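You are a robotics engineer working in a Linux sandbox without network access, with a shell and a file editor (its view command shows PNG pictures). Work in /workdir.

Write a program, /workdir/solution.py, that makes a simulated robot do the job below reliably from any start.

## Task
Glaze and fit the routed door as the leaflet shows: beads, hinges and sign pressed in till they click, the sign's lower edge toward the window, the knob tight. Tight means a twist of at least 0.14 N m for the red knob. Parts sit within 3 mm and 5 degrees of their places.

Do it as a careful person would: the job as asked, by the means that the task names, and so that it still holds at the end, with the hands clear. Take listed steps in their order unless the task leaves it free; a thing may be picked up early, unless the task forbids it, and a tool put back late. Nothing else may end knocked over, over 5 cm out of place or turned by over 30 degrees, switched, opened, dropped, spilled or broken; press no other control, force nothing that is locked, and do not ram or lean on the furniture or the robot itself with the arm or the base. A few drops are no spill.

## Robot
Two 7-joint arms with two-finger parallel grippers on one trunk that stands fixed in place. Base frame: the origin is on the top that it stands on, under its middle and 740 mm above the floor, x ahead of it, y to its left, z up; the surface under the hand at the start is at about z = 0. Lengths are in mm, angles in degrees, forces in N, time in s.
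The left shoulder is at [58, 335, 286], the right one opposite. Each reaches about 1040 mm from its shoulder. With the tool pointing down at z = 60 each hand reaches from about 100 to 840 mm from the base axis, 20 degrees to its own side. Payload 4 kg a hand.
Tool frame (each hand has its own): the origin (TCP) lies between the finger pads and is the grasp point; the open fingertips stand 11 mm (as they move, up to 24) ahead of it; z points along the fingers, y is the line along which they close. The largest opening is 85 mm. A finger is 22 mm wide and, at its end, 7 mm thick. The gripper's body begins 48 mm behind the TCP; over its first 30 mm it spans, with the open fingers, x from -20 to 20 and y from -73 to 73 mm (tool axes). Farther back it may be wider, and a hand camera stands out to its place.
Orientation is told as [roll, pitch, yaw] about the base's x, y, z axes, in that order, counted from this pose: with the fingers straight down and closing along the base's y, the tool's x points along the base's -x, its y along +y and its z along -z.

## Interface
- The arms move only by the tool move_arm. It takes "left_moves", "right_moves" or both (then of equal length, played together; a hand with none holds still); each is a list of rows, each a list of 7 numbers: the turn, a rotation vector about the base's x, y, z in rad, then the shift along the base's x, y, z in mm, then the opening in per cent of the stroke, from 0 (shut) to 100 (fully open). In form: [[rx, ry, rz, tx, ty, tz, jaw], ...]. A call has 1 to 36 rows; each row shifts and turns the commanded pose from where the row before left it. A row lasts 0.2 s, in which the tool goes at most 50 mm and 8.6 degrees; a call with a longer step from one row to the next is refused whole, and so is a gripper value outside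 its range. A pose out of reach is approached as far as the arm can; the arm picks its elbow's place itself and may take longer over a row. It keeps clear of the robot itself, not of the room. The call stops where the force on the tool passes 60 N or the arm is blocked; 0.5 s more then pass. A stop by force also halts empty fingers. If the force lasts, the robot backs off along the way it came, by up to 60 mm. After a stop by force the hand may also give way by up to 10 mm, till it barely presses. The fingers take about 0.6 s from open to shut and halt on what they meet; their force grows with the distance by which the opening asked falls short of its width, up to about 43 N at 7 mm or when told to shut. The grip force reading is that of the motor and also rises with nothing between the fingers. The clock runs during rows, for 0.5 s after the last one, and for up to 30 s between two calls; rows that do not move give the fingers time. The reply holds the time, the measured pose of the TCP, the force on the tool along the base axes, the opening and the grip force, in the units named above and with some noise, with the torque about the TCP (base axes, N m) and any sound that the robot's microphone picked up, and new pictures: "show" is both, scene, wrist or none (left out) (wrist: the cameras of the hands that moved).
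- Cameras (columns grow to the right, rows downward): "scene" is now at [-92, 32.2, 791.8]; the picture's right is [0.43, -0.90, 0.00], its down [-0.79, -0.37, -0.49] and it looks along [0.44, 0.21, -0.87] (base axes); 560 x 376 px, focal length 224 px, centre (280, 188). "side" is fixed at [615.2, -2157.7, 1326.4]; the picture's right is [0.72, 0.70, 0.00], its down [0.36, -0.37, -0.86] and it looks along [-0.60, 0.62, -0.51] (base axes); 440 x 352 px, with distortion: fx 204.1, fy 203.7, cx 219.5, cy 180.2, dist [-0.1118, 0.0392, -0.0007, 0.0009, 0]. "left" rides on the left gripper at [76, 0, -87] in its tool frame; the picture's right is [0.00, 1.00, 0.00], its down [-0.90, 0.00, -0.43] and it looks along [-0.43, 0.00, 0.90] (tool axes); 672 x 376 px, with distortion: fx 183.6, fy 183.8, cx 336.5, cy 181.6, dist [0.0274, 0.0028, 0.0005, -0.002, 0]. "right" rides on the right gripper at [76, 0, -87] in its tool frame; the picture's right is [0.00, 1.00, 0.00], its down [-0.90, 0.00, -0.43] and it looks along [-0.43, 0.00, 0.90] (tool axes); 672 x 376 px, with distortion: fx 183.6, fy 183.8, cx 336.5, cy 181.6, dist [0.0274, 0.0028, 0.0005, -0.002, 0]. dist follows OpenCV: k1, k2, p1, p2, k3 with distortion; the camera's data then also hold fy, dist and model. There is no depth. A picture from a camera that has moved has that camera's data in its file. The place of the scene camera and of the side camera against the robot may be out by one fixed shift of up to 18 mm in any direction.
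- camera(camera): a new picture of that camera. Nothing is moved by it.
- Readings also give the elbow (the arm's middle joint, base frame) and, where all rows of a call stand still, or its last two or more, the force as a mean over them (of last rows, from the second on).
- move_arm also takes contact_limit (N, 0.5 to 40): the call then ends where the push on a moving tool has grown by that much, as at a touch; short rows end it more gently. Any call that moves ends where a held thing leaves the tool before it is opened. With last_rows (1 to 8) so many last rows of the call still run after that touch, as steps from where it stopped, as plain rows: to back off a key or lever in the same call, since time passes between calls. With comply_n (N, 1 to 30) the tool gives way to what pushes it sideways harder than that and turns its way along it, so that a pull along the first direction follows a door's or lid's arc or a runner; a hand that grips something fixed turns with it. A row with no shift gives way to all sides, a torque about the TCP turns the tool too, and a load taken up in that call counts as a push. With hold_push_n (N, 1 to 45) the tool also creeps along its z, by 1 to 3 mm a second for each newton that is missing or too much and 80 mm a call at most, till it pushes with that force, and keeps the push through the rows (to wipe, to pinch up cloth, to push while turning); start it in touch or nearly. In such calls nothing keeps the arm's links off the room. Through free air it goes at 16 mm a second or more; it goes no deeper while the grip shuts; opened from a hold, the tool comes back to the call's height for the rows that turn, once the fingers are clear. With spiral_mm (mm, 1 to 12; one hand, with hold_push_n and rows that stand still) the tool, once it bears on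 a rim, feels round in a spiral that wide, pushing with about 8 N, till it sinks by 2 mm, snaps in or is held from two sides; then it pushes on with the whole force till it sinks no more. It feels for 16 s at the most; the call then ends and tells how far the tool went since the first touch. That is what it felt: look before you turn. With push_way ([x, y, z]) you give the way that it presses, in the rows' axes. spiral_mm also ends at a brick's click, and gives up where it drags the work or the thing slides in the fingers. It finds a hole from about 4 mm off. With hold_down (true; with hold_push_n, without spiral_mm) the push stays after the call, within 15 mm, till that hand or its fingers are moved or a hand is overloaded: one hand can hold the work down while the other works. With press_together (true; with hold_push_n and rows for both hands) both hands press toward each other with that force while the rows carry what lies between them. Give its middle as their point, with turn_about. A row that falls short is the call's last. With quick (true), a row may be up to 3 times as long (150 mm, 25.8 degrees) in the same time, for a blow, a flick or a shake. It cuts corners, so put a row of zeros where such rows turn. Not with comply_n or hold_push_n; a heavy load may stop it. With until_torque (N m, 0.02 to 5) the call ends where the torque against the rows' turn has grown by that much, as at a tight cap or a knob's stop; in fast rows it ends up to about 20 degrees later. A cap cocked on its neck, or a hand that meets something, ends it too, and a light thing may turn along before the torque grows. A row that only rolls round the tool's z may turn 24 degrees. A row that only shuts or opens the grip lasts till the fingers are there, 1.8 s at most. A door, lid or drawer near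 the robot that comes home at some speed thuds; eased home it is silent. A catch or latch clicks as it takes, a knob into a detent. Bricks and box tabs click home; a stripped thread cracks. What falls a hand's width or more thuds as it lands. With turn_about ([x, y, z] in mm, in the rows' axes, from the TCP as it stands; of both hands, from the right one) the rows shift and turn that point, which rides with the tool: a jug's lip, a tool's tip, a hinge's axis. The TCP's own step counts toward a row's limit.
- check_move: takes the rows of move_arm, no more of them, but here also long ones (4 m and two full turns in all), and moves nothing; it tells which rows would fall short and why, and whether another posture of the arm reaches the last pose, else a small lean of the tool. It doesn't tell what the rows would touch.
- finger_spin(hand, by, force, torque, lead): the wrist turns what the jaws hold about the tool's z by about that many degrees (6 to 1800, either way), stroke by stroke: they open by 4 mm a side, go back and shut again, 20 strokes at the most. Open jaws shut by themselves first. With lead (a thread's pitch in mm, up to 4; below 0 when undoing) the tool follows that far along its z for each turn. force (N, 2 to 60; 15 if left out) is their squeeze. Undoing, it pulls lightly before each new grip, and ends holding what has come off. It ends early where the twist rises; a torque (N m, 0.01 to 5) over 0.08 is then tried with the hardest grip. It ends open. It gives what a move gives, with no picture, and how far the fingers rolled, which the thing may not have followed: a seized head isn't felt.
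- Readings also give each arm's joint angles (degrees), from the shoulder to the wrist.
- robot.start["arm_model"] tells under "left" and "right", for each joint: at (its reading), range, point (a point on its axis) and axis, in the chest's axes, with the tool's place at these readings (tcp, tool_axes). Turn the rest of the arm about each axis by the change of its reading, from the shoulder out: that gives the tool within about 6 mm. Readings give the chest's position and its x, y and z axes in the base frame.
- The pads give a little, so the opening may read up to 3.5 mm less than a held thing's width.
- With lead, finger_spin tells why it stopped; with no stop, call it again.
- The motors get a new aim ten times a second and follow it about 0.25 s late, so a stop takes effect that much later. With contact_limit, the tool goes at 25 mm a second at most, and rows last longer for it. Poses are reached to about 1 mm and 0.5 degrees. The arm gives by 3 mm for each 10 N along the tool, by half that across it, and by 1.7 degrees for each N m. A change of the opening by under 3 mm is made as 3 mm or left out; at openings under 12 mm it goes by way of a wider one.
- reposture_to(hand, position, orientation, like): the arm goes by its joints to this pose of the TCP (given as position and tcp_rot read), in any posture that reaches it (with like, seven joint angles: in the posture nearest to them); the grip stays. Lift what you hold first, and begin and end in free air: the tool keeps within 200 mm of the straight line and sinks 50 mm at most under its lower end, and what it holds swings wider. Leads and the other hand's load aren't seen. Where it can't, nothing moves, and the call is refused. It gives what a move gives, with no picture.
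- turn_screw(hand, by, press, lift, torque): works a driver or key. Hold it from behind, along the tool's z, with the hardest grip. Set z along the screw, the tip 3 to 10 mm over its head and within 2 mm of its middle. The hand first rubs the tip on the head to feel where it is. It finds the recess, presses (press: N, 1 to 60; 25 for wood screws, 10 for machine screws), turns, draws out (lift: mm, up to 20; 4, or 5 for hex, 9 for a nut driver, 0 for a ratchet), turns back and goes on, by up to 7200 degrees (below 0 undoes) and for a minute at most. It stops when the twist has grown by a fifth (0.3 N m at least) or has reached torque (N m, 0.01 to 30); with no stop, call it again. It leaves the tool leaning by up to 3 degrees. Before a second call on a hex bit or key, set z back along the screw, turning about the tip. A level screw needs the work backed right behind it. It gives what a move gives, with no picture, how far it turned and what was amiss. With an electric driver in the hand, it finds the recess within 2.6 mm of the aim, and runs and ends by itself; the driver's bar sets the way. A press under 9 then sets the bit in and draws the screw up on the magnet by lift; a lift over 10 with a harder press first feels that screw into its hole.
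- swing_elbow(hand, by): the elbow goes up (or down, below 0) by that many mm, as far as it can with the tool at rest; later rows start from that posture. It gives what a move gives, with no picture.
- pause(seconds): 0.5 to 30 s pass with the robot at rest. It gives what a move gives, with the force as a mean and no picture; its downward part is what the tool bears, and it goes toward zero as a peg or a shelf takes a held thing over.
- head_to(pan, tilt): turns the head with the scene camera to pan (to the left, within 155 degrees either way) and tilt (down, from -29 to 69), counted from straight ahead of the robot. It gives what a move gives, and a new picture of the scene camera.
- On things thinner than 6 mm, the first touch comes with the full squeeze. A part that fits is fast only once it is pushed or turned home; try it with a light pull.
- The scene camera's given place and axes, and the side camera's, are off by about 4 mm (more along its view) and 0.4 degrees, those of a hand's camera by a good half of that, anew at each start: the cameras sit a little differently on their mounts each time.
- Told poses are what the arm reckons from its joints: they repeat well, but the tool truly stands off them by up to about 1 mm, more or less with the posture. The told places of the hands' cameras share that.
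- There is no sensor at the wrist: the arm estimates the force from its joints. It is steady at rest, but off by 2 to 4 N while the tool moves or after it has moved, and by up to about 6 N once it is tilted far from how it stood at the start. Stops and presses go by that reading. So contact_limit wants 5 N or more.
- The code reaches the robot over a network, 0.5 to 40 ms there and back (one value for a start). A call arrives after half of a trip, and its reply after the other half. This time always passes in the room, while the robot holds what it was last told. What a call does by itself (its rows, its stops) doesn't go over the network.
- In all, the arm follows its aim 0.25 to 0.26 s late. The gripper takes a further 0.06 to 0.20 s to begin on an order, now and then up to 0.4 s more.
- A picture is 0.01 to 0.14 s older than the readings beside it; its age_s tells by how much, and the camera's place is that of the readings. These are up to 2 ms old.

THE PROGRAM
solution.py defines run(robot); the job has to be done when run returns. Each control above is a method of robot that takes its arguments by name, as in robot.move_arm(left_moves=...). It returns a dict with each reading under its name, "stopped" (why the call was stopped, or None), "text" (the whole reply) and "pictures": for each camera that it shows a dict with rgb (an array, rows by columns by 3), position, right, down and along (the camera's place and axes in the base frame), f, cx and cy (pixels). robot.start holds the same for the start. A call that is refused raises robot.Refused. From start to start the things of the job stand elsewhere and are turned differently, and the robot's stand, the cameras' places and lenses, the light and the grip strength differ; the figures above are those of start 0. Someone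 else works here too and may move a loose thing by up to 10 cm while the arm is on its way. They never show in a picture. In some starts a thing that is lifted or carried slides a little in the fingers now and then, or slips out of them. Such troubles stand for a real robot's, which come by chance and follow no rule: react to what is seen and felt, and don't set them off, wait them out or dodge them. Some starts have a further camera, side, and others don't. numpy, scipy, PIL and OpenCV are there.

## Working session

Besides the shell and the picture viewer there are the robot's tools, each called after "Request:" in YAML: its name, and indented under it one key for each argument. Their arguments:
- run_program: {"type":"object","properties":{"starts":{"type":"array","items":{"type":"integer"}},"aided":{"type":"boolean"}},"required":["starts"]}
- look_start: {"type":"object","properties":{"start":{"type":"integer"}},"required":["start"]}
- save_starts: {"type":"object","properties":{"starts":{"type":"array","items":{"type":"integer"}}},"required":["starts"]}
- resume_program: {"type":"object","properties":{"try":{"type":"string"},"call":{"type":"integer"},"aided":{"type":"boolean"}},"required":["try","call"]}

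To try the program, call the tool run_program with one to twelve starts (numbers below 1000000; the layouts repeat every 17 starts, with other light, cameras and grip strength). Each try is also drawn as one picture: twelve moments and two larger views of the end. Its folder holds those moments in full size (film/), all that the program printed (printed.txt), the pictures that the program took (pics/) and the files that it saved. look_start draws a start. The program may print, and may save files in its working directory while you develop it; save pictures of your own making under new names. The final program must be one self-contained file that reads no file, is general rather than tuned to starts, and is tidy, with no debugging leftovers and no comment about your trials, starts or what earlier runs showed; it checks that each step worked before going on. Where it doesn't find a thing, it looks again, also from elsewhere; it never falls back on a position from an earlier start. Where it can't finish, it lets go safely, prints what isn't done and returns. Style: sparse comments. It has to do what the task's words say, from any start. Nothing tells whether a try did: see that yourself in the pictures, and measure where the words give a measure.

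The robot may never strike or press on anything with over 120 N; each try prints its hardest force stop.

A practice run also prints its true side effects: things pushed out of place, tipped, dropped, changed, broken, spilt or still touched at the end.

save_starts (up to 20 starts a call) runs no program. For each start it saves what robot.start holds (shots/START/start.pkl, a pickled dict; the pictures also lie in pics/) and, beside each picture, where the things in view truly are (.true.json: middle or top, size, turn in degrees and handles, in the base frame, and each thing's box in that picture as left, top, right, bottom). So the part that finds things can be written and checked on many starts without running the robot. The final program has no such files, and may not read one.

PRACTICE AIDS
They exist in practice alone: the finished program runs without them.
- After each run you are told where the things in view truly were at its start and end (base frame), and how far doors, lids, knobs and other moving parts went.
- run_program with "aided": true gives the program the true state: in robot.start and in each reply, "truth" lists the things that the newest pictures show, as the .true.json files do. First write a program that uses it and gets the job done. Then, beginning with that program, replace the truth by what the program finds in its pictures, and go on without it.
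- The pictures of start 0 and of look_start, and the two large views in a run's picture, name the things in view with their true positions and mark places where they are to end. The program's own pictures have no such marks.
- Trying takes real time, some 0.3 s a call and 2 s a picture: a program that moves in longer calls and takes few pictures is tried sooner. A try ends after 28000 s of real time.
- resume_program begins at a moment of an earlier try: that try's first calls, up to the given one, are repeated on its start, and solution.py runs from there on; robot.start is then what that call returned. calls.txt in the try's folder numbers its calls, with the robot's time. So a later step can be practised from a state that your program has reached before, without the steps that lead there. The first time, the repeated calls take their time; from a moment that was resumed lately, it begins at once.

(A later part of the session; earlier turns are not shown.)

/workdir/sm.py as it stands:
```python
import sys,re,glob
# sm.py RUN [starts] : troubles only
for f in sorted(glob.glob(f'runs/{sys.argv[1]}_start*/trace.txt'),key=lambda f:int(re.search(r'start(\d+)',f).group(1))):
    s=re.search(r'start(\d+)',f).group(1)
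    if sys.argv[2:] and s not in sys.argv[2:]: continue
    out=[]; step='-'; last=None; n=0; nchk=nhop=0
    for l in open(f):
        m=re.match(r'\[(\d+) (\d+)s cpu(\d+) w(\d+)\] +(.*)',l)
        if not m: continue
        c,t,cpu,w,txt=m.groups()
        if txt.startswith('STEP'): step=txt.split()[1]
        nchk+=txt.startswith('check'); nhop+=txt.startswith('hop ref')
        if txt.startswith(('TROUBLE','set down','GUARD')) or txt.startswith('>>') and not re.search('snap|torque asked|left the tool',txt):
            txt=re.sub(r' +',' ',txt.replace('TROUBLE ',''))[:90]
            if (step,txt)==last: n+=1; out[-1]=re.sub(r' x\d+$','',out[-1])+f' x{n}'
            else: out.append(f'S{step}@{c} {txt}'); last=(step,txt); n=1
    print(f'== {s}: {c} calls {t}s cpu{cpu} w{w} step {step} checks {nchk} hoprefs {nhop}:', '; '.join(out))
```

Request:
run_program:
  starts: [49,35,44,31,40,39,36,17,20,25,28,29]

```text
start 49: the program ran to its end; ended at 1026 s after 547 calls; force stops 0; side effects: none; picture: runs/031_start49/film.png
truly, at the start (base frame, mm): window pane middle [712.0, 298.0, 16.0], turned 33.0 degrees; long glazing bead middle [146.0, 14.0, 9.0], turned -34.0 degrees; long glazing bead middle [165.0, 318.0, 6.0], turned 51.0 degrees; short glazing bead middle [306.0, -206.0, 6.0], turned 68.0 degrees; first aid sign middle [-20.0, 152.0, 6.0], turned -15.0 degrees; knock-in hinge middle [482.0, 585.0, 13.0], turned -15.0 degrees; knock-in hinge middle [671.0, 539.0, 13.0], turned 42.0 degrees; red knob middle [243.0, -151.0, 16.0], turned -19.0 degrees; leaflet middle [492.0, 9.0, 133.0], turned -135.0 degrees; routed door frame middle [325.0, 184.0, 21.0], turned -135.0 degrees; pane rest middle [516.0, 368.0, 7.0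], turned -45.0 degrees; hinge block middle [643.0, 405.0, 8.0], turned -129.0 degrees
truly, at the end (base frame, mm): window pane middle [324.0, 183.0, 21.0], turned 45.0 degrees; long glazing bead middle [288.0, 220.0, 25.0], turned -135.0 degrees; long glazing bead middle [362.0, 146.0, 25.0], turned -135.0 degrees; short glazing bead middle [262.0, 120.0, 25.0], turned -135.0 degrees; short glazing bead middle [388.0, 246.0, 25.0], turned -135.0 degrees; first aid sign middle [412.0, 270.0, 27.0], turned -135.0 degrees; knock-in hinge middle [446.0, 182.0, 31.0], turned -135.0 degrees; knock-in hinge middle [326.0, 62.0, 31.0], turned -135.0 degrees; red knob middle [269.0, 240.0, 40.0], turned 43.0 degrees; leaflet middle [492.0, 9.0, 133.0], turned -135.0 degrees; end board middle [-4.0, -160.0, 46.0], turned -135.0 degrees; routed door frame middle [325.0, 183.0, 21.0], turned -135.0 degrees; end board middle [-35.0, -191.0, 46.0], turned -135.0 degrees; grooved shelf middle [-66.0, -222.0, 42.0], turned -135.0 degrees; board stand middle [-82.0, -238.0, 15.0], turned -135.0 degrees

start 35: the program ran to its end; ended at 376 s after 230 calls; force stops 0; side effects: none; picture: runs/031_start35/film.png
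truly, at the start (base frame, mm): window pane middle [115.0, 583.0, 22.0], turned 6.0 degrees; long glazing bead middle [246.0, 120.0, 9.0], turned 2.0 degrees; long glazing bead middle [289.0, 61.0, 9.0], turned -2.0 degrees; short glazing bead middle [470.0, 0.0, 6.0], turned -171.0 degrees; short glazing bead middle [245.0, -38.0, 6.0], turned -59.0 degrees; first aid sign middle [112.0, 52.0, 6.0], turned -109.0 degrees; knock-in hinge middle [298.0, 547.0, 13.0], turned -106.0 degrees; knock-in hinge middle [376.0, 580.0, 13.0], turned 125.0 degrees; red knob middle [375.0, -137.0, 16.0], turned 95.0 degrees; leaflet middle [529.0, -580.0, 133.0], turned -90.0 degrees; hinge side middle [260.0, -335.0, 47.0], turned 180.0 degrees; grooved shelf middle [260.0, -298.0, 42.0], turned -90.0 degrees; plain side middle [260.0, -386.0, 41.0], turned 180.0 degrees; grooved shelf middle [260.0, -254.0, 42.0], turned -90.0 degrees; end board middle [260.0, -210.0, 46.0], turned -90.0 degrees; board stand middle [260.0, -276.0, 15.0], turned -90.0 degrees
truly, at the end (base frame, mm): window pane middle [248.0, 309.0, 21.0], turned -90.0 degrees; long glazing bead middle [301.0, 309.0, 25.0], turned -90.0 degrees; long glazing bead middle [197.0, 309.0, 25.0], turned -90.0 degrees; short glazing bead middle [371.0, 9.0, 6.0], turned -94.0 degrees; short glazing bead middle [245.0, -38.0, 6.0], turned -59.0 degrees; red knob middle [375.0, -137.0, 16.0], turned 95.0 degrees; hinge block middle [290.0, 700.0, 8.0], turned -90.0 degrees; guard rail middle [145.0, -580.0, 6.0], turned 0.0 degrees; guard rail middle [100.0, -675.0, 6.0], turned 0.0 degrees; door rest middle [260.0, -845.0, 9.0], turned 0.0 degrees; leaflet middle [529.0, -580.0, 133.0], turned -90.0 degrees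; guard rail middle [100.0, -485.0, 6.0], turned 0.0 degrees; plain side middle [260.0, -386.0, 41.0], turned 180.0 degrees; hinge side middle [260.0, -335.0, 47.0], turned 180.0 degrees; grooved shelf middle [260.0, -298.0, 42.0], turned -90.0 degrees; routed door frame middle [249.0, 309.0, 21.0], turned -90.0 degrees
Stopped: found no way on with the part in hand. Not done: short bead, short bead, sign, hinge, hinge, knob.

start 44: the program ran to its end; ended at 921 s after 631 calls; force stops 0; side effects: none; picture: runs/031_start44/film.png
truly, at the start (base frame, mm): window pane middle [343.0, 481.0, 22.0], turned -2.0 degrees; long glazing bead middle [286.0, 29.0, 6.0], turned -176.0 degrees; long glazing bead middle [177.0, 287.0, 6.0], turned 80.0 degrees; short glazing bead middle [475.0, -188.0, 6.0], turned 82.0 degrees; short glazing bead middle [421.0, -64.0, 6.0], turned -41.0 degrees; first aid sign middle [275.0, -65.0, 6.0], turned -150.0 degrees; knock-in hinge middle [339.0, 594.0, 13.0], turned 11.0 degrees; knock-in hinge middle [536.0, 638.0, 19.0], turned 94.0 degrees; red knob middle [168.0, -143.0, 16.0], turned 33.0 degrees; pane rest middle [343.0, 481.0, 7.0], turned -2.0 degrees; routed door frame middle [350.0, 210.0, 21.0], turned -90.0 degrees; hinge block middle [455.0, 635.0, 8.0], turned -79.0 degrees; leaflet middle [616.0, 256.0, 133.0], turned -86.0 degrees; end board middle [360.0, -266.0, 46.0], turned -90.0 degrees; end board middle [360.0, -310.0, 46.0], turned -90.0 degrees
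truly, at the end (base frame, mm): window pane middle [350.0, 211.0, 21.0], turned 90.0 degrees; long glazing bead middle [402.0, 211.0, 25.0], turned 90.0 degrees; long glazing bead middle [297.0, 211.0, 25.0], turned -90.0 degrees; short glazing bead middle [349.0, 300.0, 25.0], turned -90.0 degrees; short glazing bead middle [349.0, 121.0, 25.0], turned 90.0 degrees; first aid sign middle [349.0, 334.0, 27.0], turned -90.0 degrees; knock-in hinge middle [436.0, 296.0, 31.0], turned -91.0 degrees; knock-in hinge middle [374.0, 148.0, 38.0], turned -61.0 degrees; red knob middle [168.0, -143.0, 16.0], turned 33.0 degrees; guard rail middle [245.0, -680.0, 6.0], turned 0.0 degrees; guard rail middle [200.0, -585.0, 6.0], turned 0.0 degrees; plain side middle [360.0, -486.0, 41.0], turned 180.0 degrees; guard rail middle [200.0, -775.0, 6.0], turned 0.0 degrees; hinge side middle [360.0, -435.0, 47.0], turned 180.0 degrees; pane rest middle [343.0, 481.0, 7.0], turned -2.0 degrees; hinge block middle [455.0, 635.0, 8.0], turned -79.0 degrees
Stopped: the hinge could not be reached. Not done: hinge, knob.

start 31: the program crashed; ended at 24 s after 212 calls; force stops 0; side effects: none; picture: runs/031_start31/film.png
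truly, at the start (base frame, mm): window pane middle [512.0, 569.0, 21.0], turned 177.0 degrees; long glazing bead middle [295.0, 131.0, 6.0], turned -177.0 degrees; long glazing bead middle [340.0, 45.0, 6.0], turned -177.0 degrees; short glazing bead middle [397.0, -33.0, 6.0], turned -113.0 degrees; short glazing bead middle [165.0, -82.0, 6.0], turned 114.0 degrees; first aid sign middle [78.0, 114.0, 6.0], turned 135.0 degrees; knock-in hinge middle [181.0, 402.0, 13.0], turned -86.0 degrees; knock-in hinge middle [307.0, 827.0, 13.0], turned 81.0 degrees; red knob middle [238.0, -18.0, 16.0], turned -86.0 degrees; end board middle [360.0, -166.0, 46.0], turned -90.0 degrees; routed door frame middle [350.0, 310.0, 21.0], turned -90.0 degrees; end board middle [360.0, -210.0, 46.0], turned -90.0 degrees; leaflet middle [603.0, 225.0, 133.0], turned -87.0 degrees; pane rest middle [447.0, 551.0, 7.0], turned -2.0 degrees; grooved shelf middle [360.0, -254.0, 42.0], turned -90.0 degrees; board stand middle [360.0, -276.0, 15.0], turned -90.0 degrees
truly, at the end (base frame, mm): window pane middle [512.0, 569.0, 21.0], turned 177.0 degrees; long glazing bead middle [295.0, 131.0, 6.0], turned -177.0 degrees; long glazing bead middle [340.0, 45.0, 6.0], turned -177.0 degrees; short glazing bead middle [397.0, -33.0, 6.0], turned -113.0 degrees; short glazing bead middle [165.0, -82.0, 6.0], turned 114.0 degrees; first aid sign middle [78.0, 114.0, 6.0], turned 135.0 degrees; knock-in hinge middle [181.0, 402.0, 13.0], turned -86.0 degrees; knock-in hinge middle [307.0, 827.0, 13.0], turned 81.0 degrees; red knob middle [238.0, -18.0, 16.0], turned -86.0 degrees; guard rail middle [200.0, -675.0, 6.0], turned 0.0 degrees; guard rail middle [245.0, -580.0, 6.0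], turned 0.0 degrees; guard rail middle [200.0, -485.0, 6.0], turned 0.0 degrees; routed door frame middle [350.0, 310.0, 21.0], turned -90.0 degrees; pane rest middle [447.0, 551.0, 7.0], turned -2.0 degrees; door rest middle [360.0, -845.0, 9.0], turned 0.0 degrees; leaflet middle [603.0, 225.0, 133.0], turned -87.0 degrees
dev guard

start 40: the program ran to its end; ended at 1049 s after 556 calls; force stops 0; side effects: none; picture: runs/031_start40/film.png
truly, at the start (base frame, mm): window pane middle [193.0, 440.0, 18.0], turned 177.0 degrees; long glazing bead middle [371.0, 20.0, 9.0], turned -1.0 degrees; long glazing bead middle [360.0, -34.0, 9.0], turned -8.0 degrees; short glazing bead middle [377.0, -126.0, 6.0], turned -158.0 degrees; short glazing bead middle [599.0, -99.0, 6.0], turned -102.0 degrees; first aid sign middle [191.0, 0.0, 6.0], turned -46.0 degrees; knock-in hinge middle [423.0, 427.0, 13.0], turned 177.0 degrees; knock-in hinge middle [502.0, 472.0, 13.0], turned 127.0 degrees; red knob middle [281.0, -163.0, 16.0], turned -101.0 degrees; hinge block middle [390.0, 600.0, 8.0], turned -90.0 degrees; pane rest middle [284.0, 473.0, 7.0], turned 5.0 degrees; end board middle [360.0, -266.0, 46.0], turned -90.0 degrees; routed door frame middle [350.0, 210.0, 21.0], turned -90.0 degrees; end board middle [360.0, -310.0, 46.0], turned -90.0 degrees; leaflet middle [613.0, 161.0, 133.0], turned -93.0 degrees; grooved shelf middle [360.0, -354.0, 42.0], turned -90.0 degrees
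truly, at the end (base frame, mm): window pane middle [350.0, 210.0, 21.0], turned 89.0 degrees; long glazing bead middle [402.0, 210.0, 25.0], turned 90.0 degrees; long glazing bead middle [298.0, 210.0, 25.0], turned -90.0 degrees; short glazing bead middle [349.0, 121.0, 25.0], turned -90.0 degrees; short glazing bead middle [351.0, 299.0, 25.0], turned -90.0 degrees; first aid sign middle [351.0, 333.0, 27.0], turned -90.0 degrees; knock-in hinge middle [437.0, 294.0, 31.0], turned -90.0 degrees; knock-in hinge middle [436.0, 124.0, 31.0], turned -90.0 degrees; red knob middle [270.0, 211.0, 40.0], turned -162.0 degrees; guard rail middle [245.0, -680.0, 6.0], turned 0.0 degrees; guard rail middle [200.0, -585.0, 6.0], turned 0.0 degrees; plain side middle [360.0, -486.0, 41.0], turned 180.0 degrees; guard rail middle [200.0, -775.0, 6.0], turned 0.0 degrees; hinge block middle [390.0, 600.0, 8.0], turned -90.0 degrees; pane rest middle [285.0, 473.0, 7.0], turned 5.0 degrees; hinge side middle [360.0, -435.0, 47.0], turned 180.0 degrees

start 39: the program ran to its end; ended at 993 s after 528 calls; force stops 0; side effects: none; picture: runs/031_start39/film.png
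truly, at the start (base frame, mm): window pane middle [250.0, 553.0, 21.0], turned -172.0 degrees; long glazing bead middle [178.0, 350.0, 6.0], turned -97.0 degrees; short glazing bead middle [308.0, 14.0, 6.0], turned -6.0 degrees; short glazing bead middle [419.0, -55.0, 6.0], turned 83.0 degrees; first aid sign middle [423.0, 73.0, 6.0], turned 112.0 degrees; knock-in hinge middle [214.0, 736.0, 13.0], turned 154.0 degrees; knock-in hinge middle [486.0, 592.0, 13.0], turned 88.0 degrees; red knob middle [230.0, -18.0, 16.0], turned 158.0 degrees; pane rest middle [316.0, 576.0, 7.0], turned 6.0 degrees; hinge block middle [390.0, 700.0, 8.0], turned -90.0 degrees; end board middle [360.0, -166.0, 46.0], turned -90.0 degrees; end board middle [360.0, -210.0, 46.0], turned -90.0 degrees; routed door frame middle [350.0, 310.0, 21.0], turned -90.0 degrees; grooved shelf middle [360.0, -254.0, 42.0], turned -90.0 degrees; leaflet middle [613.0, 290.0, 133.0], turned -86.0 degrees; grooved shelf middle [360.0, -298.0, 42.0], turned -90.0 degrees
truly, at the end (base frame, mm): window pane middle [350.0, 311.0, 21.0], turned 90.0 degrees; long glazing bead middle [402.0, 310.0, 25.0], turned 90.0 degrees; long glazing bead middle [298.0, 311.0, 25.0], turned 90.0 degrees; short glazing bead middle [351.0, 400.0, 25.0], turned -90.0 degrees; short glazing bead middle [349.0, 221.0, 25.0], turned 90.0 degrees; first aid sign middle [351.0, 433.0, 27.0], turned -90.0 degrees; knock-in hinge middle [436.0, 225.0, 31.0], turned -90.0 degrees; red knob middle [270.0, 311.0, 40.0], turned -151.0 degrees; guard rail middle [200.0, -675.0, 6.0], turned 0.0 degrees; guard rail middle [245.0, -580.0, 6.0], turned 0.0 degrees; pane rest middle [317.0, 576.0, 7.0], turned 6.0 degrees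; hinge block middle [390.0, 700.0, 8.0], turned -90.0 degrees; guard rail middle [200.0, -485.0, 6.0], turned 0.0 degrees; door rest middle [360.0, -845.0, 9.0], turned 0.0 degrees; plain side middle [360.0, -386.0, 41.0], turned 180.0 degrees; hinge side middle [360.0, -335.0, 47.0], turned 180.0 degrees

start 36: the program ran to its end; ended at 874 s after 460 calls; force stops 0; side effects: none; picture: runs/031_start36/film.png
truly, at the start (base frame, mm): window pane middle [300.0, 463.0, 22.0], turned 3.0 degrees; long glazing bead middle [395.0, 0.0, 9.0], turned -4.0 degrees; long glazing bead middle [390.0, -36.0, 9.0], turned 0.0 degrees; short glazing bead middle [214.0, -143.0, 6.0], turned -158.0 degrees; short glazing bead middle [460.0, -171.0, 6.0], turned 106.0 degrees; first aid sign middle [359.0, -150.0, 6.0], turned 168.0 degrees; knock-in hinge middle [349.0, 628.0, 20.0], turned -128.0 degrees; knock-in hinge middle [436.0, 465.0, 13.0], turned 81.0 degrees; hinge block middle [386.0, 584.0, 8.0], turned -86.0 degrees; routed door frame middle [350.0, 210.0, 21.0], turned -90.0 degrees; pane rest middle [300.0, 463.0, 7.0], turned 3.0 degrees; leaflet middle [630.0, 178.0, 133.0], turned -91.0 degrees; end board middle [360.0, -266.0, 46.0], turned -90.0 degrees; end board middle [360.0, -310.0, 46.0], turned -90.0 degrees; grooved shelf middle [360.0, -354.0, 42.0], turned -90.0 degrees
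truly, at the end (base frame, mm): window pane middle [351.0, 210.0, 21.0], turned 90.0 degrees; long glazing bead middle [298.0, 210.0, 25.0], turned 90.0 degrees; long glazing bead middle [402.0, 209.0, 25.0], turned 90.0 degrees; short glazing bead middle [350.0, 120.0, 25.0], turned -90.0 degrees; short glazing bead middle [351.0, 299.0, 25.0], turned 90.0 degrees; first aid sign middle [351.0, 332.0, 27.0], turned -90.0 degrees; knock-in hinge middle [436.0, 124.0, 31.0], turned -91.0 degrees; red knob middle [270.0, 210.0, 40.0], turned 179.0 degrees; guard rail middle [245.0, -680.0, 6.0], turned 0.0 degrees; guard rail middle [200.0, -585.0, 6.0], turned 0.0 degrees; plain side middle [360.0, -486.0, 41.0], turned 180.0 degrees; guard rail middle [200.0, -775.0, 6.0], turned 0.0 degrees; hinge block middle [386.0, 584.0, 8.0], turned -86.0 degrees; hinge side middle [360.0, -435.0, 47.0], turned 180.0 degrees; pane rest middle [300.0, 463.0, 7.0], turned 3.0 degrees; grooved shelf middle [360.0, -398.0, 42.0], turned -90.0 degrees

start 17: the program ran to its end; ended at 938 s after 501 calls; force stops 0; side effects: none; picture: runs/031_start17/film.png
truly, at the start (base frame, mm): window pane middle [211.0, 521.0, 16.0], turned -84.0 degrees; long glazing bead middle [381.0, -11.0, 9.0], turned -2.0 degrees; long glazing bead middle [380.0, -44.0, 9.0], turned -2.0 degrees; short glazing bead middle [439.0, -146.0, 6.0], turned -2.0 degrees; short glazing bead middle [146.0, 16.0, 6.0], turned -74.0 degrees; first aid sign middle [349.0, -98.0, 6.0], turned 102.0 degrees; knock-in hinge middle [170.0, 688.0, 13.0], turned 86.0 degrees; knock-in hinge middle [548.0, 580.0, 13.0], turned 109.0 degrees; red knob middle [201.0, -79.0, 16.0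], turned -100.0 degrees; routed door frame middle [350.0, 210.0, 21.0], turned -90.0 degrees; leaflet middle [615.0, 177.0, 133.0], turned -87.0 degrees; hinge block middle [390.0, 600.0, 8.0], turned -90.0 degrees; pane rest middle [315.0, 509.0, 7.0], turned 11.0 degrees; end board middle [360.0, -266.0, 46.0], turned -90.0 degrees; end board middle [360.0, -310.0, 46.0], turned -90.0 degrees; grooved shelf middle [360.0, -354.0, 42.0], turned -90.0 degrees
truly, at the end (base frame, mm): window pane middle [349.0, 209.0, 21.0], turned 90.0 degrees; long glazing bead middle [297.0, 209.0, 25.0], turned 90.0 degrees; long glazing bead middle [402.0, 209.0, 25.0], turned -90.0 degrees; short glazing bead middle [349.0, 120.0, 25.0], turned -90.0 degrees; short glazing bead middle [350.0, 298.0, 25.0], turned -90.0 degrees; first aid sign middle [350.0, 332.0, 27.0], turned -90.0 degrees; knock-in hinge middle [436.0, 294.0, 31.0], turned -90.0 degrees; knock-in hinge middle [436.0, 124.0, 31.0], turned -90.0 degrees; red knob middle [270.0, 210.0, 40.0], turned -153.0 degrees; guard rail middle [245.0, -680.0, 6.0], turned 0.0 degrees; guard rail middle [200.0, -585.0, 6.0], turned 0.0 degrees; plain side middle [360.0, -486.0, 41.0], turned 180.0 degrees; guard rail middle [200.0, -775.0, 6.0], turned 0.0 degrees; hinge block middle [390.0, 600.0, 8.0], turned -90.0 degrees; pane rest middle [315.0, 509.0, 7.0], turned 10.0 degrees; hinge side middle [360.0, -435.0, 47.0], turned 180.0 degrees

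start 20: the program ran to its end; ended at 847 s after 452 calls; force stops 0; side effects: none; picture: runs/031_start20/film.png
truly, at the start (base frame, mm): window pane middle [173.0, 585.0, 16.0], turned -66.0 degrees; long glazing bead middle [364.0, 99.0, 9.0], turned -6.0 degrees; long glazing bead middle [356.0, 1.0, 9.0], turned 10.0 degrees; short glazing bead middle [279.0, -77.0, 6.0], turned 121.0 degrees; short glazing bead middle [488.0, 9.0, 6.0], turned -2.0 degrees; first aid sign middle [208.0, 92.0, 6.0], turned -172.0 degrees; knock-in hinge middle [280.0, 751.0, 13.0], turned -143.0 degrees; knock-in hinge middle [565.0, 658.0, 13.0], turned 20.0 degrees; red knob middle [193.0, -42.0, 16.0], turned 118.0 degrees; hinge block middle [390.0, 700.0, 8.0], turned -90.0 degrees; pane rest middle [294.0, 575.0, 7.0], turned 22.0 degrees; end board middle [360.0, -166.0, 46.0], turned -90.0 degrees; end board middle [360.0, -210.0, 46.0], turned -90.0 degrees; grooved shelf middle [360.0, -254.0, 42.0], turned -90.0 degrees; leaflet middle [604.0, 321.0, 133.0], turned -90.0 degrees; routed door frame middle [350.0, 310.0, 21.0], turned -90.0 degrees
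truly, at the end (base frame, mm): window pane middle [350.0, 309.0, 21.0], turned -90.0 degrees; long glazing bead middle [403.0, 309.0, 25.0], turned -90.0 degrees; long glazing bead middle [298.0, 310.0, 25.0], turned 90.0 degrees; short glazing bead middle [350.0, 220.0, 25.0], turned -90.0 degrees; short glazing bead middle [351.0, 399.0, 25.0], turned -90.0 degrees; first aid sign middle [351.0, 432.0, 27.0], turned -90.0 degrees; knock-in hinge middle [437.0, 394.0, 31.0], turned -90.0 degrees; knock-in hinge middle [437.0, 224.0, 31.0], turned -90.0 degrees; red knob middle [270.0, 310.0, 40.0], turned -1.0 degrees; guard rail middle [200.0, -675.0, 6.0], turned 0.0 degrees; guard rail middle [245.0, -580.0, 6.0], turned 0.0 degrees; pane rest middle [294.0, 575.0, 7.0], turned 22.0 degrees; hinge block middle [390.0, 700.0, 8.0], turned -90.0 degrees; guard rail middle [200.0, -485.0, 6.0], turned 0.0 degrees; door rest middle [360.0, -845.0, 9.0], turned 0.0 degrees; plain side middle [360.0, -386.0, 41.0], turned 180.0 degrees

start 25: the program ran to its end; ended at 841 s after 445 calls; force stops 0; side effects: none; picture: runs/031_start25/film.png
truly, at the start (base frame, mm): window pane middle [273.0, 454.0, 22.0], turned -171.0 degrees; long glazing bead middle [345.0, 13.0, 9.0], turned -2.0 degrees; long glazing bead middle [386.0, -46.0, 9.0], turned 9.0 degrees; short glazing bead middle [500.0, -188.0, 6.0], turned 52.0 degrees; short glazing bead middle [375.0, -108.0, 6.0], turned 75.0 degrees; first aid sign middle [137.0, -15.0, 6.0], turned -140.0 degrees; knock-in hinge middle [471.0, 410.0, 13.0], turned 157.0 degrees; knock-in hinge middle [276.0, 595.0, 13.0], turned 63.0 degrees; red knob middle [378.0, -167.0, 16.0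], turned -145.0 degrees; leaflet middle [615.0, 153.0, 133.0], turned -93.0 degrees; routed door frame middle [350.0, 210.0, 21.0], turned -90.0 degrees; pane rest middle [295.0, 477.0, 7.0], turned 13.0 degrees; hinge block middle [390.0, 600.0, 8.0], turned -90.0 degrees; end board middle [360.0, -266.0, 46.0], turned -90.0 degrees; end board middle [360.0, -310.0, 46.0], turned -90.0 degrees; grooved shelf middle [360.0, -354.0, 42.0], turned -90.0 degrees
truly, at the end (base frame, mm): window pane middle [350.0, 209.0, 21.0], turned 90.0 degrees; long glazing bead middle [402.0, 209.0, 25.0], turned 90.0 degrees; long glazing bead middle [298.0, 210.0, 25.0], turned 90.0 degrees; short glazing bead middle [349.0, 120.0, 25.0], turned -90.0 degrees; short glazing bead middle [350.0, 299.0, 25.0], turned -90.0 degrees; first aid sign middle [351.0, 332.0, 27.0], turned -90.0 degrees; knock-in hinge middle [437.0, 294.0, 31.0], turned -90.0 degrees; knock-in hinge middle [436.0, 124.0, 31.0], turned -90.0 degrees; red knob middle [270.0, 210.0, 40.0], turned 149.0 degrees; guard rail middle [245.0, -680.0, 6.0], turned 0.0 degrees; guard rail middle [200.0, -585.0, 6.0], turned 0.0 degrees; plain side middle [360.0, -486.0, 41.0], turned 180.0 degrees; guard rail middle [200.0, -775.0, 6.0], turned 0.0 degrees; hinge block middle [390.0, 600.0, 8.0], turned -90.0 degrees; pane rest middle [295.0, 477.0, 7.0], turned 13.0 degrees; hinge side middle [360.0, -435.0, 47.0], turned 180.0 degrees

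start 28: the program ran to its end; ended at 982 s after 516 calls; force stops 0; side effects: none; picture: runs/031_start28/film.png
truly, at the start (base frame, mm): window pane middle [257.0, 462.0, 20.0], turned -171.0 degrees; long glazing bead middle [318.0, -6.0, 9.0], turned 11.0 degrees; long glazing bead middle [574.0, -58.0, 6.0], turned 164.0 degrees; short glazing bead middle [419.0, -96.0, 6.0], turned -172.0 degrees; short glazing bead middle [556.0, -241.0, 6.0], turned -108.0 degrees; first aid sign middle [143.0, 148.0, 6.0], turned 88.0 degrees; knock-in hinge middle [278.0, 592.0, 13.0], turned -98.0 degrees; knock-in hinge middle [447.0, 454.0, 13.0], turned 159.0 degrees; red knob middle [256.0, -183.0, 16.0], turned -109.0 degrees; leaflet middle [632.0, 225.0, 133.0], turned -90.0 degrees; pane rest middle [333.0, 490.0, 7.0], turned 1.0 degrees; end board middle [360.0, -266.0, 46.0], turned -90.0 degrees; hinge block middle [390.0, 600.0, 8.0], turned -90.0 degrees; routed door frame middle [350.0, 210.0, 21.0], turned -90.0 degrees; end board middle [360.0, -310.0, 46.0], turned -90.0 degrees; grooved shelf middle [360.0, -354.0, 42.0], turned -90.0 degrees
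truly, at the end (base frame, mm): window pane middle [350.0, 209.0, 21.0], turned 90.0 degrees; long glazing bead middle [402.0, 210.0, 25.0], turned 90.0 degrees; long glazing bead middle [298.0, 210.0, 25.0], turned 90.0 degrees; short glazing bead middle [350.0, 121.0, 25.0], turned 90.0 degrees; short glazing bead middle [351.0, 299.0, 25.0], turned -90.0 degrees; first aid sign middle [351.0, 333.0, 27.0], turned -90.0 degrees; knock-in hinge middle [437.0, 294.0, 31.0], turned -91.0 degrees; knock-in hinge middle [436.0, 124.0, 31.0], turned -90.0 degrees; red knob middle [270.0, 210.0, 40.0], turned 149.0 degrees; guard rail middle [245.0, -680.0, 6.0], turned 0.0 degrees; guard rail middle [200.0, -585.0, 6.0], turned 0.0 degrees; plain side middle [360.0, -486.0, 41.0], turned 180.0 degrees; guard rail middle [200.0, -775.0, 6.0], turned 0.0 degrees; hinge block middle [390.0, 600.0, 8.0], turned -90.0 degrees; pane rest middle [333.0, 490.0, 7.0], turned 1.0 degrees; hinge side middle [360.0, -435.0, 47.0], turned 180.0 degrees

start 29: the program ran to its end; ended at 1096 s after 585 calls; force stops 0; side effects: none; picture: runs/031_start29/film.png
truly, at the start (base frame, mm): window pane middle [160.0, 697.0, 20.0], turned -68.0 degrees; long glazing bead middle [215.0, -6.0, 6.0], turned 177.0 degrees; short glazing bead middle [387.0, -46.0, 9.0], turned -82.0 degrees; short glazing bead middle [355.0, -91.0, 6.0], turned -83.0 degrees; first aid sign middle [389.0, -173.0, 6.0], turned 144.0 degrees; knock-in hinge middle [421.0, 501.0, 13.0], turned 35.0 degrees; knock-in hinge middle [404.0, 577.0, 13.0], turned 129.0 degrees; leaflet middle [511.0, 213.0, 133.0], turned -90.0 degrees; routed door frame middle [250.0, 210.0,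 21.0], turned -90.0 degrees; hinge block middle [206.0, 643.0, 8.0], turned -82.0 degrees; pane rest middle [255.0, 475.0, 7.0], turned 0.0 degrees; end board middle [260.0, -266.0, 46.0], turned -90.0 degrees; end board middle [260.0, -310.0, 46.0], turned -90.0 degrees
truly, at the end (base frame, mm): window pane middle [250.0, 209.0, 21.0], turned -90.0 degrees; long glazing bead middle [303.0, 209.0, 25.0], turned -90.0 degrees; long glazing bead middle [198.0, 209.0, 25.0], turned 90.0 degrees; short glazing bead middle [250.0, 120.0, 25.0], turned -90.0 degrees; short glazing bead middle [251.0, 298.0, 25.0], turned -90.0 degrees; knock-in hinge middle [337.0, 294.0, 31.0], turned -90.0 degrees; knock-in hinge middle [337.0, 124.0, 31.0], turned -90.0 degrees; red knob middle [170.0, 209.0, 40.0], turned -90.0 degrees; hinge block middle [206.0, 643.0, 8.0], turned -82.0 degrees; plain side middle [260.0, -486.0, 41.0], turned 180.0 degrees; guard rail middle [145.0, -680.0, 6.0], turned 0.0 degrees; hinge side middle [260.0, -435.0, 47.0], turned 180.0 degrees; guard rail middle [100.0, -585.0, 6.0], turned 0.0 degrees; guard rail middle [100.0, -775.0, 6.0], turned 0.0 degrees; grooved shelf middle [260.0, -398.0, 42.0], turned -90.0 degrees; leaflet middle [529.0, -680.0, 133.0], turned -90.0 degrees
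```

```bash
cd /workdir && cp -r src old/src_031 && python3 sm.py 031 2>&1 | cut -c1-220 | head -120
```

```text
== 17: 501 calls 938s cpu60 w19 step 8 checks 0 hoprefs 0: 
== 20: 452 calls 847s cpu52 w17 step 8 checks 0 hoprefs 0: 
== 25: 445 calls 841s cpu49 w17 step 8 checks 0 hoprefs 0: 
== 28: 516 calls 982s cpu72 w20 step 8 checks 0 hoprefs 0: S2@130 the long bead slipped out of the left hand; S6@380 the grip on the hinge failed
== 29: 585 calls 1096s cpu75 w22 step 8 checks 0 hoprefs 0: S1@108 the grip on the long bead failed; S3@310 the short bead did not go in; S3@310 set down; S4@370 >> heard: thud; S4@370 the short bead slipped out of the r
== 31: 212 calls 18s cpu5 w2 step - checks 200 hoprefs 0: S-@212 GUARD
== 35: 230 calls 376s cpu27 w8 step 3 checks 0 hoprefs 0: S3@212 the short bead has swung in the fingers; S3@212 found no way on with the part in hand x11
== 36: 460 calls 874s cpu52 w18 step 8 checks 0 hoprefs 0: 
== 39: 528 calls 993s cpu60 w21 step 8 checks 0 hoprefs 0: S7@441 >> the left tool went since the first touch: [-0.2, 1.7, 0.1]
== 40: 556 calls 1049s cpu89 w22 step 8 checks 0 hoprefs 0: S0@80 >> the left tool went since the first touch: [-2.4, -1.5, -1.8]; S0@85 >> the left tool went since the first touch: [-3.5, -0.4, -6.5]; S3@190 the short b
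== 44: 631 calls 921s cpu116 w20 step 7 checks 0 hoprefs 0: S7@433 set down; S7@468 the hinge slipped out of the left hand; S7@480 the hinge could not be reached x11
== 49: 545 calls 1026s cpu52 w21 step 8 checks 0 hoprefs 2: 
```

```bash
cd /workdir && cat runs/031_start31/trace.txt | cut -c1-330 | head -60; cat dev.py
```

```text
[2 1s cpu0 w0]    swivel left 58.67 [-142.  -38.  -79.   90.  -37.   97. -118.]
[8 8s cpu2 w0]    check left [240.73 642.86 300.  ] lean 0.00 left hand would fall short: row 7, 8 (row 7: joint 1 at its end (1 is at the shoulder); short by 14.0 mm and 0.0 degrees; another posture of the arm reaches the last pose)
[9 8s cpu2 w0]    check left [240.73 642.86 300.  ] lean 0.00 left hand would fall short: row 7, 8 (row 7: joint 1 at its end (1 is at the shoulder); short by 14.0 mm and 0.0 degrees; another posture of the arm reaches the last pose)
[10 8s cpu2 w0]    check left [240.73 642.86 300.  ] lean 0.00 left hand would fall short: row 6, 7, 8, 9 (row 6: joint 1 at its end (1 is at the shoulder); short by 23.0 mm and 1.0 degrees; another posture of the arm reaches the last pose)
[11 8s cpu2 w0]    check left [240.73 642.86 300.  ] lean 0.00 left hand would fall short: row 9, 10 (row 9: joint 1 at its end (1 is at the shoulder); short by 22.0 mm and 0.0 degrees; another posture of the arm reaches the last pose)
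[12 8s cpu2 w0]    check left [240.73 642.86 300.  ] lean 0.00 left hand would fall short: row 10, 11, 12 (row 10: joint 1 at its end (1 is at the shoulder); short by 4.0 mm and 0.0 degrees; another posture of the arm reaches the last pose)
[13 8s cpu2 w0]    check left [240.73 642.86 300.  ] lean 0.00 left hand would fall short: row 10, 11, 12 (row 10: joint 1 at its end (1 is at the shoulder); short by 4.0 mm and 0.0 degrees; another posture of the arm reaches the last pose)
[14 8s cpu2 w0]    check left [240.73 642.86 300.  ] lean 0.00 left hand would fall short: row 8, 9, 10, 11, 12 (row 8: joint 1 at its end (1 is at the shoulder); short by 8.0 mm and 1.0 degrees; another posture of the arm reaches the last pose)
[15 8s cpu2 w0]    check left [240.73 642.86 300.  ] lean 0.00 left hand would fall short: row 9, 10 (row 9: joint 1 at its end (1 is at the shoulder); short by 22.0 mm and 2.0 degrees; another posture of the arm reaches the last pose)
[16 8s cpu2 w0]    check left [240.73 642.86 300.  ] lean 0.00 left hand would fall short: row 14, 15, 16 (row 14: joint 1 at its end (1 is at the shoulder); short by 17.0 mm and 3.0 degrees; another posture of the arm reaches the last pose)
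[17 8s cpu2 w0]    check left [240.73 642.86 300.  ] lean 0.00 left hand would fall short: row 14, 15, 16 (row 14: joint 1 at its end (1 is at the shoulder); short by 17.0 mm and 3.0 degrees; another posture of the arm reaches the last pose)
[18 8s cpu2 w0]    check left [240.73 642.86 300.  ] lean 0.00 left hand would fall short: row 11, 12, 13, 15 (row 11: joint 1 at its end (1 is at the shoulder); short by 13.0 mm and 3.0 degrees; another posture of the arm reaches the last pose)
[19 8s cpu2 w0]    check left [240.73 642.86 300.  ] lean 0.00 left hand would fall short: row 9, 10 (row 9: joint 1 at its end (1 is at the shoulder); short by 20.0 mm and 4.0 degrees; another posture of the arm reaches the last pose)
[20 8s cpu2 w0]    check left [240.73 642.86 300.  ] lean 0.00 left hand would fall short: row 18, 19, 20, 21 (row 18: joint 1 at its end (1 is at the shoulder); short by 11.0 mm and 3.0 degrees; another posture of the arm reaches the last pose)
[21 8s cpu2 w0]    check left [240.73 642.86 300.  ] lean 0.00 left hand would fall short: row 18, 19, 20, 21 (row 18: joint 1 at its end (1 is at the shoulder); short by 11.0 mm and 3.0 degrees; another posture of the arm reaches the last pose)
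[22 8s cpu2 w0]    check left [240.73 642.86 300.  ] lean 0.00 left hand would fall short: row 14, 15, 17, 18, 20 (row 14: joint 1 at its end (1 is at the shoulder); short by 11.0 mm and 4.0 degrees; another posture of the arm reaches the last pose)
[23 8s cpu2 w0]    check left [240.73 642.86 300.  ] lean 0.00 left hand would fall short: row 11, 12, 13 (row 11: joint 1 at its end (1 is at the shoulder); short by 7.0 mm and 2.0 degrees; another posture of the arm reaches the last pose)
[24 8s cpu2 w0]    check left [153.6  678.95 300.  ] lean 0.00 left hand would fall short: row 7, 8, 9, 10 (row 7: joint 1 at its end (1 is at the shoulder); short by 28.0 mm and 2.0 degrees; another posture of the arm reaches the last pose)
[25 8s cpu2 w0]    check left [153.6  678.95 300.  ] lean 0.00 left hand would fall short: row 7, 8, 9, 10 (row 7: joint 1 at its end (1 is at the shoulder); short by 28.0 mm and 2.0 degrees; another posture of the arm reaches the last pose)
[26 8s cpu2 w0]    check left [153.6  678.95 300.  ] lean 0.00 left hand would fall short: row 6, 7, 8, 9, 10, 11 (row 6: joint 1 at its end (1 is at the shoulder); short by 52.0 mm and 4.0 degrees; another posture of the arm reaches the last pose)
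[27 8s cpu2 w0]    check left [153.6  678.95 300.  ] lean 0.00 left hand would fall short: row 9, 10, 11, 12, 13 (row 9: joint 1 at its end (1 is at the shoulder); short by 26.0 mm and 1.0 degrees; another posture of the arm reaches the last pose)
[28 8s cpu2 w0]    check left [240.73 642.86 300.  ] lean 0.00 left hand would fall short: row 21, 22, 23, 24, 25 (row 21: joint 1 at its end (1 is at the shoulder); short by 7.0 mm and 2.0 degrees; another posture of the arm reaches the last pose)
[29 8s cpu2 w0]    check left [240.73 642.86 300.  ] lean 0.00 left hand would fall short: row 21, 22, 23, 24, 25 (row 21: joint 1 at its end (1 is at the shoulder); short by 7.0 mm and 2.0 degrees; another posture of the arm reaches the last pose)
[30 8s cpu2 w0]    check left [240.73 642.86 300.  ] lean 0.00 left hand would fall short: row 16, 18, 19, 20, 21, 23, 25 (row 16: joint 1 at its end (1 is at the shoulder); short by 4.0 mm and 1.0 degrees; another posture of the arm reaches the last pose)
[31 8s cpu2 w0]    check left [240.73 642.86 300.  ] lean 0.00 left hand would fall short: row 13, 14, 15 (row 13: joint 1 at its end (1 is at the shoulder); short by 13.0 mm and 5.0 degrees; another posture of the arm reaches the last pose)
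[36 18s cpu2 w1]    check left [240.73 642.86 300.  ] lean 0.00 left hand would fall short: row 7, 8 (row 7: joint 1 at its end (1 is at the shoulder); short by 14.0 mm and 0.0 degrees; another posture of the arm reaches the last pose)
[37 18s cpu2 w1]    check left [240.73 642.86 300.  ] lean 0.00 left hand would fall short: row 7, 8 (row 7: joint 1 at its end (1 is at the shoulder); short by 14.0 mm and 0.0 degrees; another posture of the arm reaches the last pose)
[38 18s cpu2 w1]    check left [240.73 642.86 300.  ] lean 0.00 left hand would fall short: row 6, 7, 8, 9 (row 6: joint 1 at its end (1 is at the shoulder); short by 24.0 mm and 1.0 degrees; another posture of the arm reaches the last pose)
[39 18s cpu2 w1]    check left [240.73 642.86 300.  ] lean 0.00 left hand would fall short: row 9, 10 (row 9: joint 1 at its end (1 is at the shoulder); short by 20.0 mm and 0.0 degrees; another posture of the arm reaches the last pose)
[40 18s cpu2 w1]    check left [240.73 642.86 300.  ] lean 0.00 left hand would fall short: row 10, 11, 12 (row 10: joint 1 at its end (1 is at the shoulder); short by 3.0 mm and 0.0 degrees; another posture of the arm reaches the last pose)
[41 18s cpu3 w1]    check left [240.73 642.86 300.  ] lean 0.00 left hand would fall short: row 10, 11, 12 (row 10: joint 1 at its end (1 is at the shoulder); short by 3.0 mm and 0.0 degrees; another posture of the arm reaches the last pose)
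[42 18s cpu3 w1]    check left [240.73 642.86 300.  ] lean 0.00 left hand would fall short: row 9, 10, 11 (row 9: joint 1 at its end (1 is at the shoulder); short by 20.0 mm and 4.0 degrees; another posture of the arm reaches the last pose)
[43 18s cpu3 w1]    check left [240.73 642.86 300.  ] lean 0.00 left hand would fall short: row 9, 10 (row 9: joint 1 at its end (1 is at the shoulder); short by 22.0 mm and 2.0 degrees; another posture of the arm reaches the last pose)
[44 18s cpu3 w1]    check left [240.73 642.86 300.  ] lean 0.00 left hand would fall short: row 14, 15, 16 (row 14: joint 1 at its end (1 is at the shoulder); short by 17.0 mm and 3.0 degrees; another posture of the arm reaches the last pose)
[45 18s cpu3 w1]    check left [240.73 642.86 300.  ] lean 0.00 left hand would fall short: row 14, 15, 16 (row 14: joint 1 at its end (1 is at the shoulder); short by 17.0 mm and 3.0 degrees; another posture of the arm reaches the last pose)
[46 18s cpu3 w1]    check left [240.73 642.86 300.  ] lean 0.00 left hand would fall short: row 11, 12, 13, 14, 16 (row 11: joint 1 at its end (1 is at the shoulder); short by 14.0 mm and 3.0 degrees; another posture of the arm reaches the last pose)
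[47 18s cpu3 w1]    check left [240.73 642.86 300.  ] lean 0.00 left hand would fall short: row 9, 10 (row 9: joint 1 at its end (1 is at the shoulder); short by 20.0 mm and 4.0 degrees; another posture of the arm reaches the last pose)
[48 18s cpu3 w1]    check left [240.73 642.86 300.  ] lean 0.00 left hand would fall short: row 18, 19, 20, 21 (row 18: joint 1 at its end (1 is at the shoulder); short by 12.0 mm and 3.0 degrees; another posture of the arm reaches the last pose)
[49 18s cpu3 w1]    check left [240.73 642.86 300.  ] lean 0.00 left hand would fall short: row 18, 19, 20, 21 (row 18: joint 1 at its end (1 is at the shoulder); short by 12.0 mm and 3.0 degrees; another posture of the arm reaches the last pose)
[50 18s cpu3 w1]    check left [240.73 642.86 300.  ] lean 0.00 left hand would fall short: row 14, 16, 18, 20 (row 14: joint 1 at its end (1 is at the shoulder); short by 8.0 mm and 2.0 degrees; another posture of the arm reaches the last pose)
[51 18s cpu3 w1]    check left [240.73 642.86 300.  ] lean 0.00 left hand would fall short: row 12, 13 (row 12: joint 1 at its end (1 is at the shoulder); short by 25.0 mm and 7.0 degrees; another posture of the arm reaches the last pose)
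[52 18s cpu3 w1]    check left [153.6  678.95 300.  ] lean 0.00 left hand would fall short: row 7, 8, 9, 10 (row 7: joint 1 at its end (1 is at the shoulder); short by 28.0 mm and 2.0 degrees; another posture of the arm reaches the last pose)
[53 18s cpu3 w1]    check left [153.6  678.95 300.  ] lean 0.00 left hand would fall short: row 7, 8, 9, 10 (row 7: joint 1 at its end (1 is at the shoulder); short by 28.0 mm and 2.0 degrees; another posture of the arm reaches the last pose)
[54 18s cpu3 w1]    check left [153.6  678.95 300.  ] lean 0.00 left hand would fall short: row 6, 7, 8, 9, 10, 11 (row 6: joint 1 at its end (1 is at the shoulder); short by 52.0 mm and 4.0 degrees; another posture of the arm reaches the last pose)
[55 18s cpu3 w1]    check left [153.6  678.95 300.  ] lean 0.00 left hand would fall short: row 9, 10, 11, 12, 13 (row 9: joint 1 at its end (1 is at the shoulder); short by 26.0 mm and 1.0 degrees; another posture of the arm reaches the last pose)
[56 18s cpu3 w1]    check left [240.73 642.86 300.  ] lean 0.00 left hand would fall short: row 21, 22, 23, 24, 25 (row 21: joint 1 at its end (1 is at the shoulder); short by 6.0 mm and 2.0 degrees; another posture of the arm reaches the last pose)
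[57 18s cpu3 w1]    check left [240.73 642.86 300.  ] lean 0.00 left hand would fall short: row 21, 22, 23, 24, 25 (row 21: joint 1 at its end (1 is at the shoulder); short by 6.0 mm and 2.0 degrees; another posture of the arm reaches the last pose)
[58 18s cpu3 w1]    check left [240.73 642.86 300.  ] lean 0.00 left hand would fall short: row 17, 18, 19, 20, 22, 24 (row 17: joint 1 at its end (1 is at the shoulder); short by 6.0 mm and 3.0 degrees; another posture of the arm reaches the last pose)
[59 18s cpu3 w1]    check left [240.73 642.86 300.  ] lean 0.00 left hand would fall short: row 13, 14, 15 (row 13: joint 1 at its end (1 is at the shoulder); short by 13.0 mm and 5.0 degrees; another posture of the arm reaches the last pose)
[60 18s cpu3 w1]    check left [240.73 642.86 300.  ] lean 0.00 left hand would fall short: row 7, 8 (row 7: joint 1 at its end (1 is at the shoulder); short by 14.0 mm and 0.0 degrees; another posture of the arm reaches the last pose)
[61 18s cpu3 w1]    check left [240.73 642.86 300.  ] lean 0.00 left hand would fall short: row 7, 8 (row 7: joint 1 at its end (1 is at the shoulder); short by 14.0 mm and 0.0 degrees; another posture of the arm reaches the last pose)
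[62 18s cpu3 w1]    check left [240.73 642.86 300.  ] lean 0.00 left hand would fall short: row 6, 7, 8, 9 (row 6: joint 1 at its end (1 is at the shoulder); short by 24.0 mm and 1.0 degrees; another posture of the arm reaches the last pose)
[63 18s cpu3 w1]    check left [240.73 642.86 300.  ] lean 0.00 left hand would fall short: row 9, 10 (row 9: joint 1 at its end (1 is at the shoulder); short by 20.0 mm and 0.0 degrees; another posture of the arm reaches the last pose)
[64 18s cpu3 w1]    check left [240.73 642.86 300.  ] lean 0.00 left hand would fall short: row 10, 11, 12 (row 10: joint 1 at its end (1 is at the shoulder); short by 3.0 mm and 0.0 degrees; another posture of the arm reaches the last pose)
[65 18s cpu3 w1]    check left [240.73 642.86 300.  ] lean 0.00 left hand would fall short: row 10, 11, 12 (row 10: joint 1 at its end (1 is at the shoulder); short by 3.0 mm and 0.0 degrees; another posture of the arm reaches the last pose)
[66 18s cpu3 w1]    check left [240.73 642.86 300.  ] lean 0.00 left hand would fall short: row 9, 10, 11 (row 9: joint 1 at its end (1 is at the shoulder); short by 20.0 mm and 4.0 degrees; another posture of the arm reaches the last pose)
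[67 18s cpu3 w1]    check left [240.73 642.86 300.  ] lean 0.00 left hand would fall short: row 9, 10 (row 9: joint 1 at its end (1 is at the shoulder); short by 22.0 mm and 2.0 degrees; another posture of the arm reaches the last pose)
[68 18s cpu3 w1]    check left [240.73 642.86 300.  ] lean 0.00 left hand would fall short: row 14, 15, 16 (row 14: joint 1 at its end (1 is at the shoulder); short by 17.0 mm and 3.0 degrees; another posture of the arm reaches the last pose)
[69 18s cpu3 w1]    check left [240.73 642.86 300.  ] lean 0.00 left hand would fall short: row 14, 15, 16 (row 14: joint 1 at its end (1 is at the shoulder); short by 17.0 mm and 3.0 degrees; another posture of the arm reaches the last pose)
[70 18s cpu3 w1]    check left [240.73 642.86 300.  ] lean 0.00 left hand would fall short: row 11, 12, 13, 14, 16 (row 11: joint 1 at its end (1 is at the shoulder); short by 14.0 mm and 3.0 degrees; another posture of the arm reaches the last pose)


import pickle as _pk, time as _tm
_count = [0]; _now = [0.0]
def _picture(self):
    reply = self.call(self.still(1), show='wrist')
    _count[0] += 1
    _pk.dump(dict(pic=reply['pictures'][self.side], side=self.side, tool=self.pose, opening=self.opening, truth=reply.get('truth'), mount=self.mount, gains=self.gains,
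                  load=self.load and (self.load.kind.name, self.load.pose), door=_job[0].room and _job[0].room.door), open(f'v{_count[0]:03d}.pkl', 'wb'))
    v = View(self, reply['pictures'][self.side], self.pose, self.opening); v.no = _count[0]
    return v
Hand.picture = _picture
np.set_printoptions(precision=2, suppress=True, linewidth=200)
_log = open('trace.txt', 'w'); _calls = [0]; _job = [None]
def trace(*a):
    print(f'[{_calls[0]} {_now[0]:.0f}s cpu{_tm.process_time():.0f} w{(_tm.time() - _t0) / 60:.0f}]', *[f'{x:.2f}' if isinstance(x, float) else x for x in a], file=_log, flush=True)
def offset_deg(T):
    return np.r_[T[:3, 3], np.degrees(rotvec(T))]
_note = Hand.note
_t0 = _tm.time(); _bad = [0]
def _note2(self, reply, rows=None):
    _now[0] = reply.get('time_s', 0); _calls[0] += 1
    for l in reply['text'].splitlines():
        if not l.startswith(('left_', 'right_', 'left joints', 'right joints', 'chest', 'head', 'time_s', 'stopped in row', 'stops so', 'fingers rolled', 'strokes', 'left hand out of', 'right hand out of', 'hardest press')): trace('   >>', l[:200])
    if _tm.time() - _t0 > 4500 or _bad[0] > 200: trace('GUARD'); raise SystemExit('dev guard')
    return _note(self, reply, rows)
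Hand.note = _note2
_cf = Hand.can_follow
def _cf2(self, poses):
    self.checked = 'refused'; ok = _cf(self, poses); _calls[0] += 1
    _bad[0] += not ok
    if _bad[0] > 200: trace('GUARD'); raise SystemExit('dev guard')
    if not ok: trace('   check', self.side, poses[-1][:3, 3], 'lean', lean(poses[-1]), self.checked[:300].replace('\n', ' | '))
    return ok
Hand.can_follow = _cf2
_init = Job.__init__
def _init2(self, robot):
    _job[0] = self; _init(self, robot); _calls[0] = 0
Job.__init__ = _init2
_cal = Job.calibrate
def _cal2(self, hand):
    _cal(self, hand); r = self.room
    trace('calibrated', hand.side, offset_deg(hand.mount), 'door', offset_deg(r.door), 'leaflets', [offset_deg(inv(r.door) @ T)[[0, 1, 5]] for T in r.leaflets], 'walls', [round(d - n @ r.door[:3, 3]) for n, d in r.walls])
Job.calibrate = _cal2
_fit = Job.fit
def _fit2(self, kind, target):
    n = len(self.room.parts); r = self.room
    _pk.dump(dict(start={k: v for k, v in _start[0].items() if k != 'pictures'}, time=_now[0], n=n, count=_count[0], door=r.door, leaflets=r.leaflets, walls=r.walls, tops=r.relief.tops, frame=r.chart.frame,
                  hands=[dict(mount=h.mount, gains=h.gains, jaw=h.jaw, parked=h.parked, aim=h.aim) for h in self.hands],
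                  views=[(v.no, np.packbits(v.seen)) for v in self.views]), open(f'state{n}.pkl', 'wb'))
    trace('STEP', n, kind.name)
    return _fit(self, kind, target)
Job.fit = _fit2
_start = [None]; _run = run
def run(robot):
    _start[0] = robot.start
    _run(robot); trace('END')
def restore(robot, folder, n):
    s = _pk.load(open(f'/workdir/runs/{folder}/state{n}.pkl', 'rb')); _start[0] = robot.start = {**s['start'], **robot.start}
    job = Job(robot); _count[0] = 500
    for h, d in zip(job.hands, s['hands']): h.__dict__.update(d)
    for no, seen in s['views']:
        r = _pk.load(open(f'/workdir/runs/{folder}/v{no:03d}.pkl', 'rb')); v = View(job.hands[r['side'] == 'right'], r['pic'], r['tool'], r['opening']); v.no = no
        v.seen = np.unpackbits(seen)[:v.seen.size].reshape(v.seen.shape) > 0; job.views.append(v)
    room = job.room = Room(s['frame'], job.views[:2], [h.shoulder for h in job.hands]); room.door, room.leaflets, room.walls = s['door'], s['leaflets'], s['walls']
    room.relief = Relief(room.chart, job.views[:2], job.views[:2], room.known()); room.relief.tops = s["tops"]; room.relief.halo = 30 - 5 * cv2.distanceTransform((s["tops"] < 60).astype(np.uint8), cv2.DIST_L2, 3).clip(0, 6)
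    todo = [(kind, target) for kind, targets in STEPS for target in targets]; room.parts = todo[:n]
    for v in job.views: job.mark(v)
    return job, todo[n:]
_travel = Job.travel
def _travel2(self, hand, goal):
    _travel(self, hand, goal)
    if abs(hand.joints[2]) > 60: trace('   joints', hand.side, hand.pose[:3, 3].round(), hand.joints.round())
Job.travel = _travel2
```

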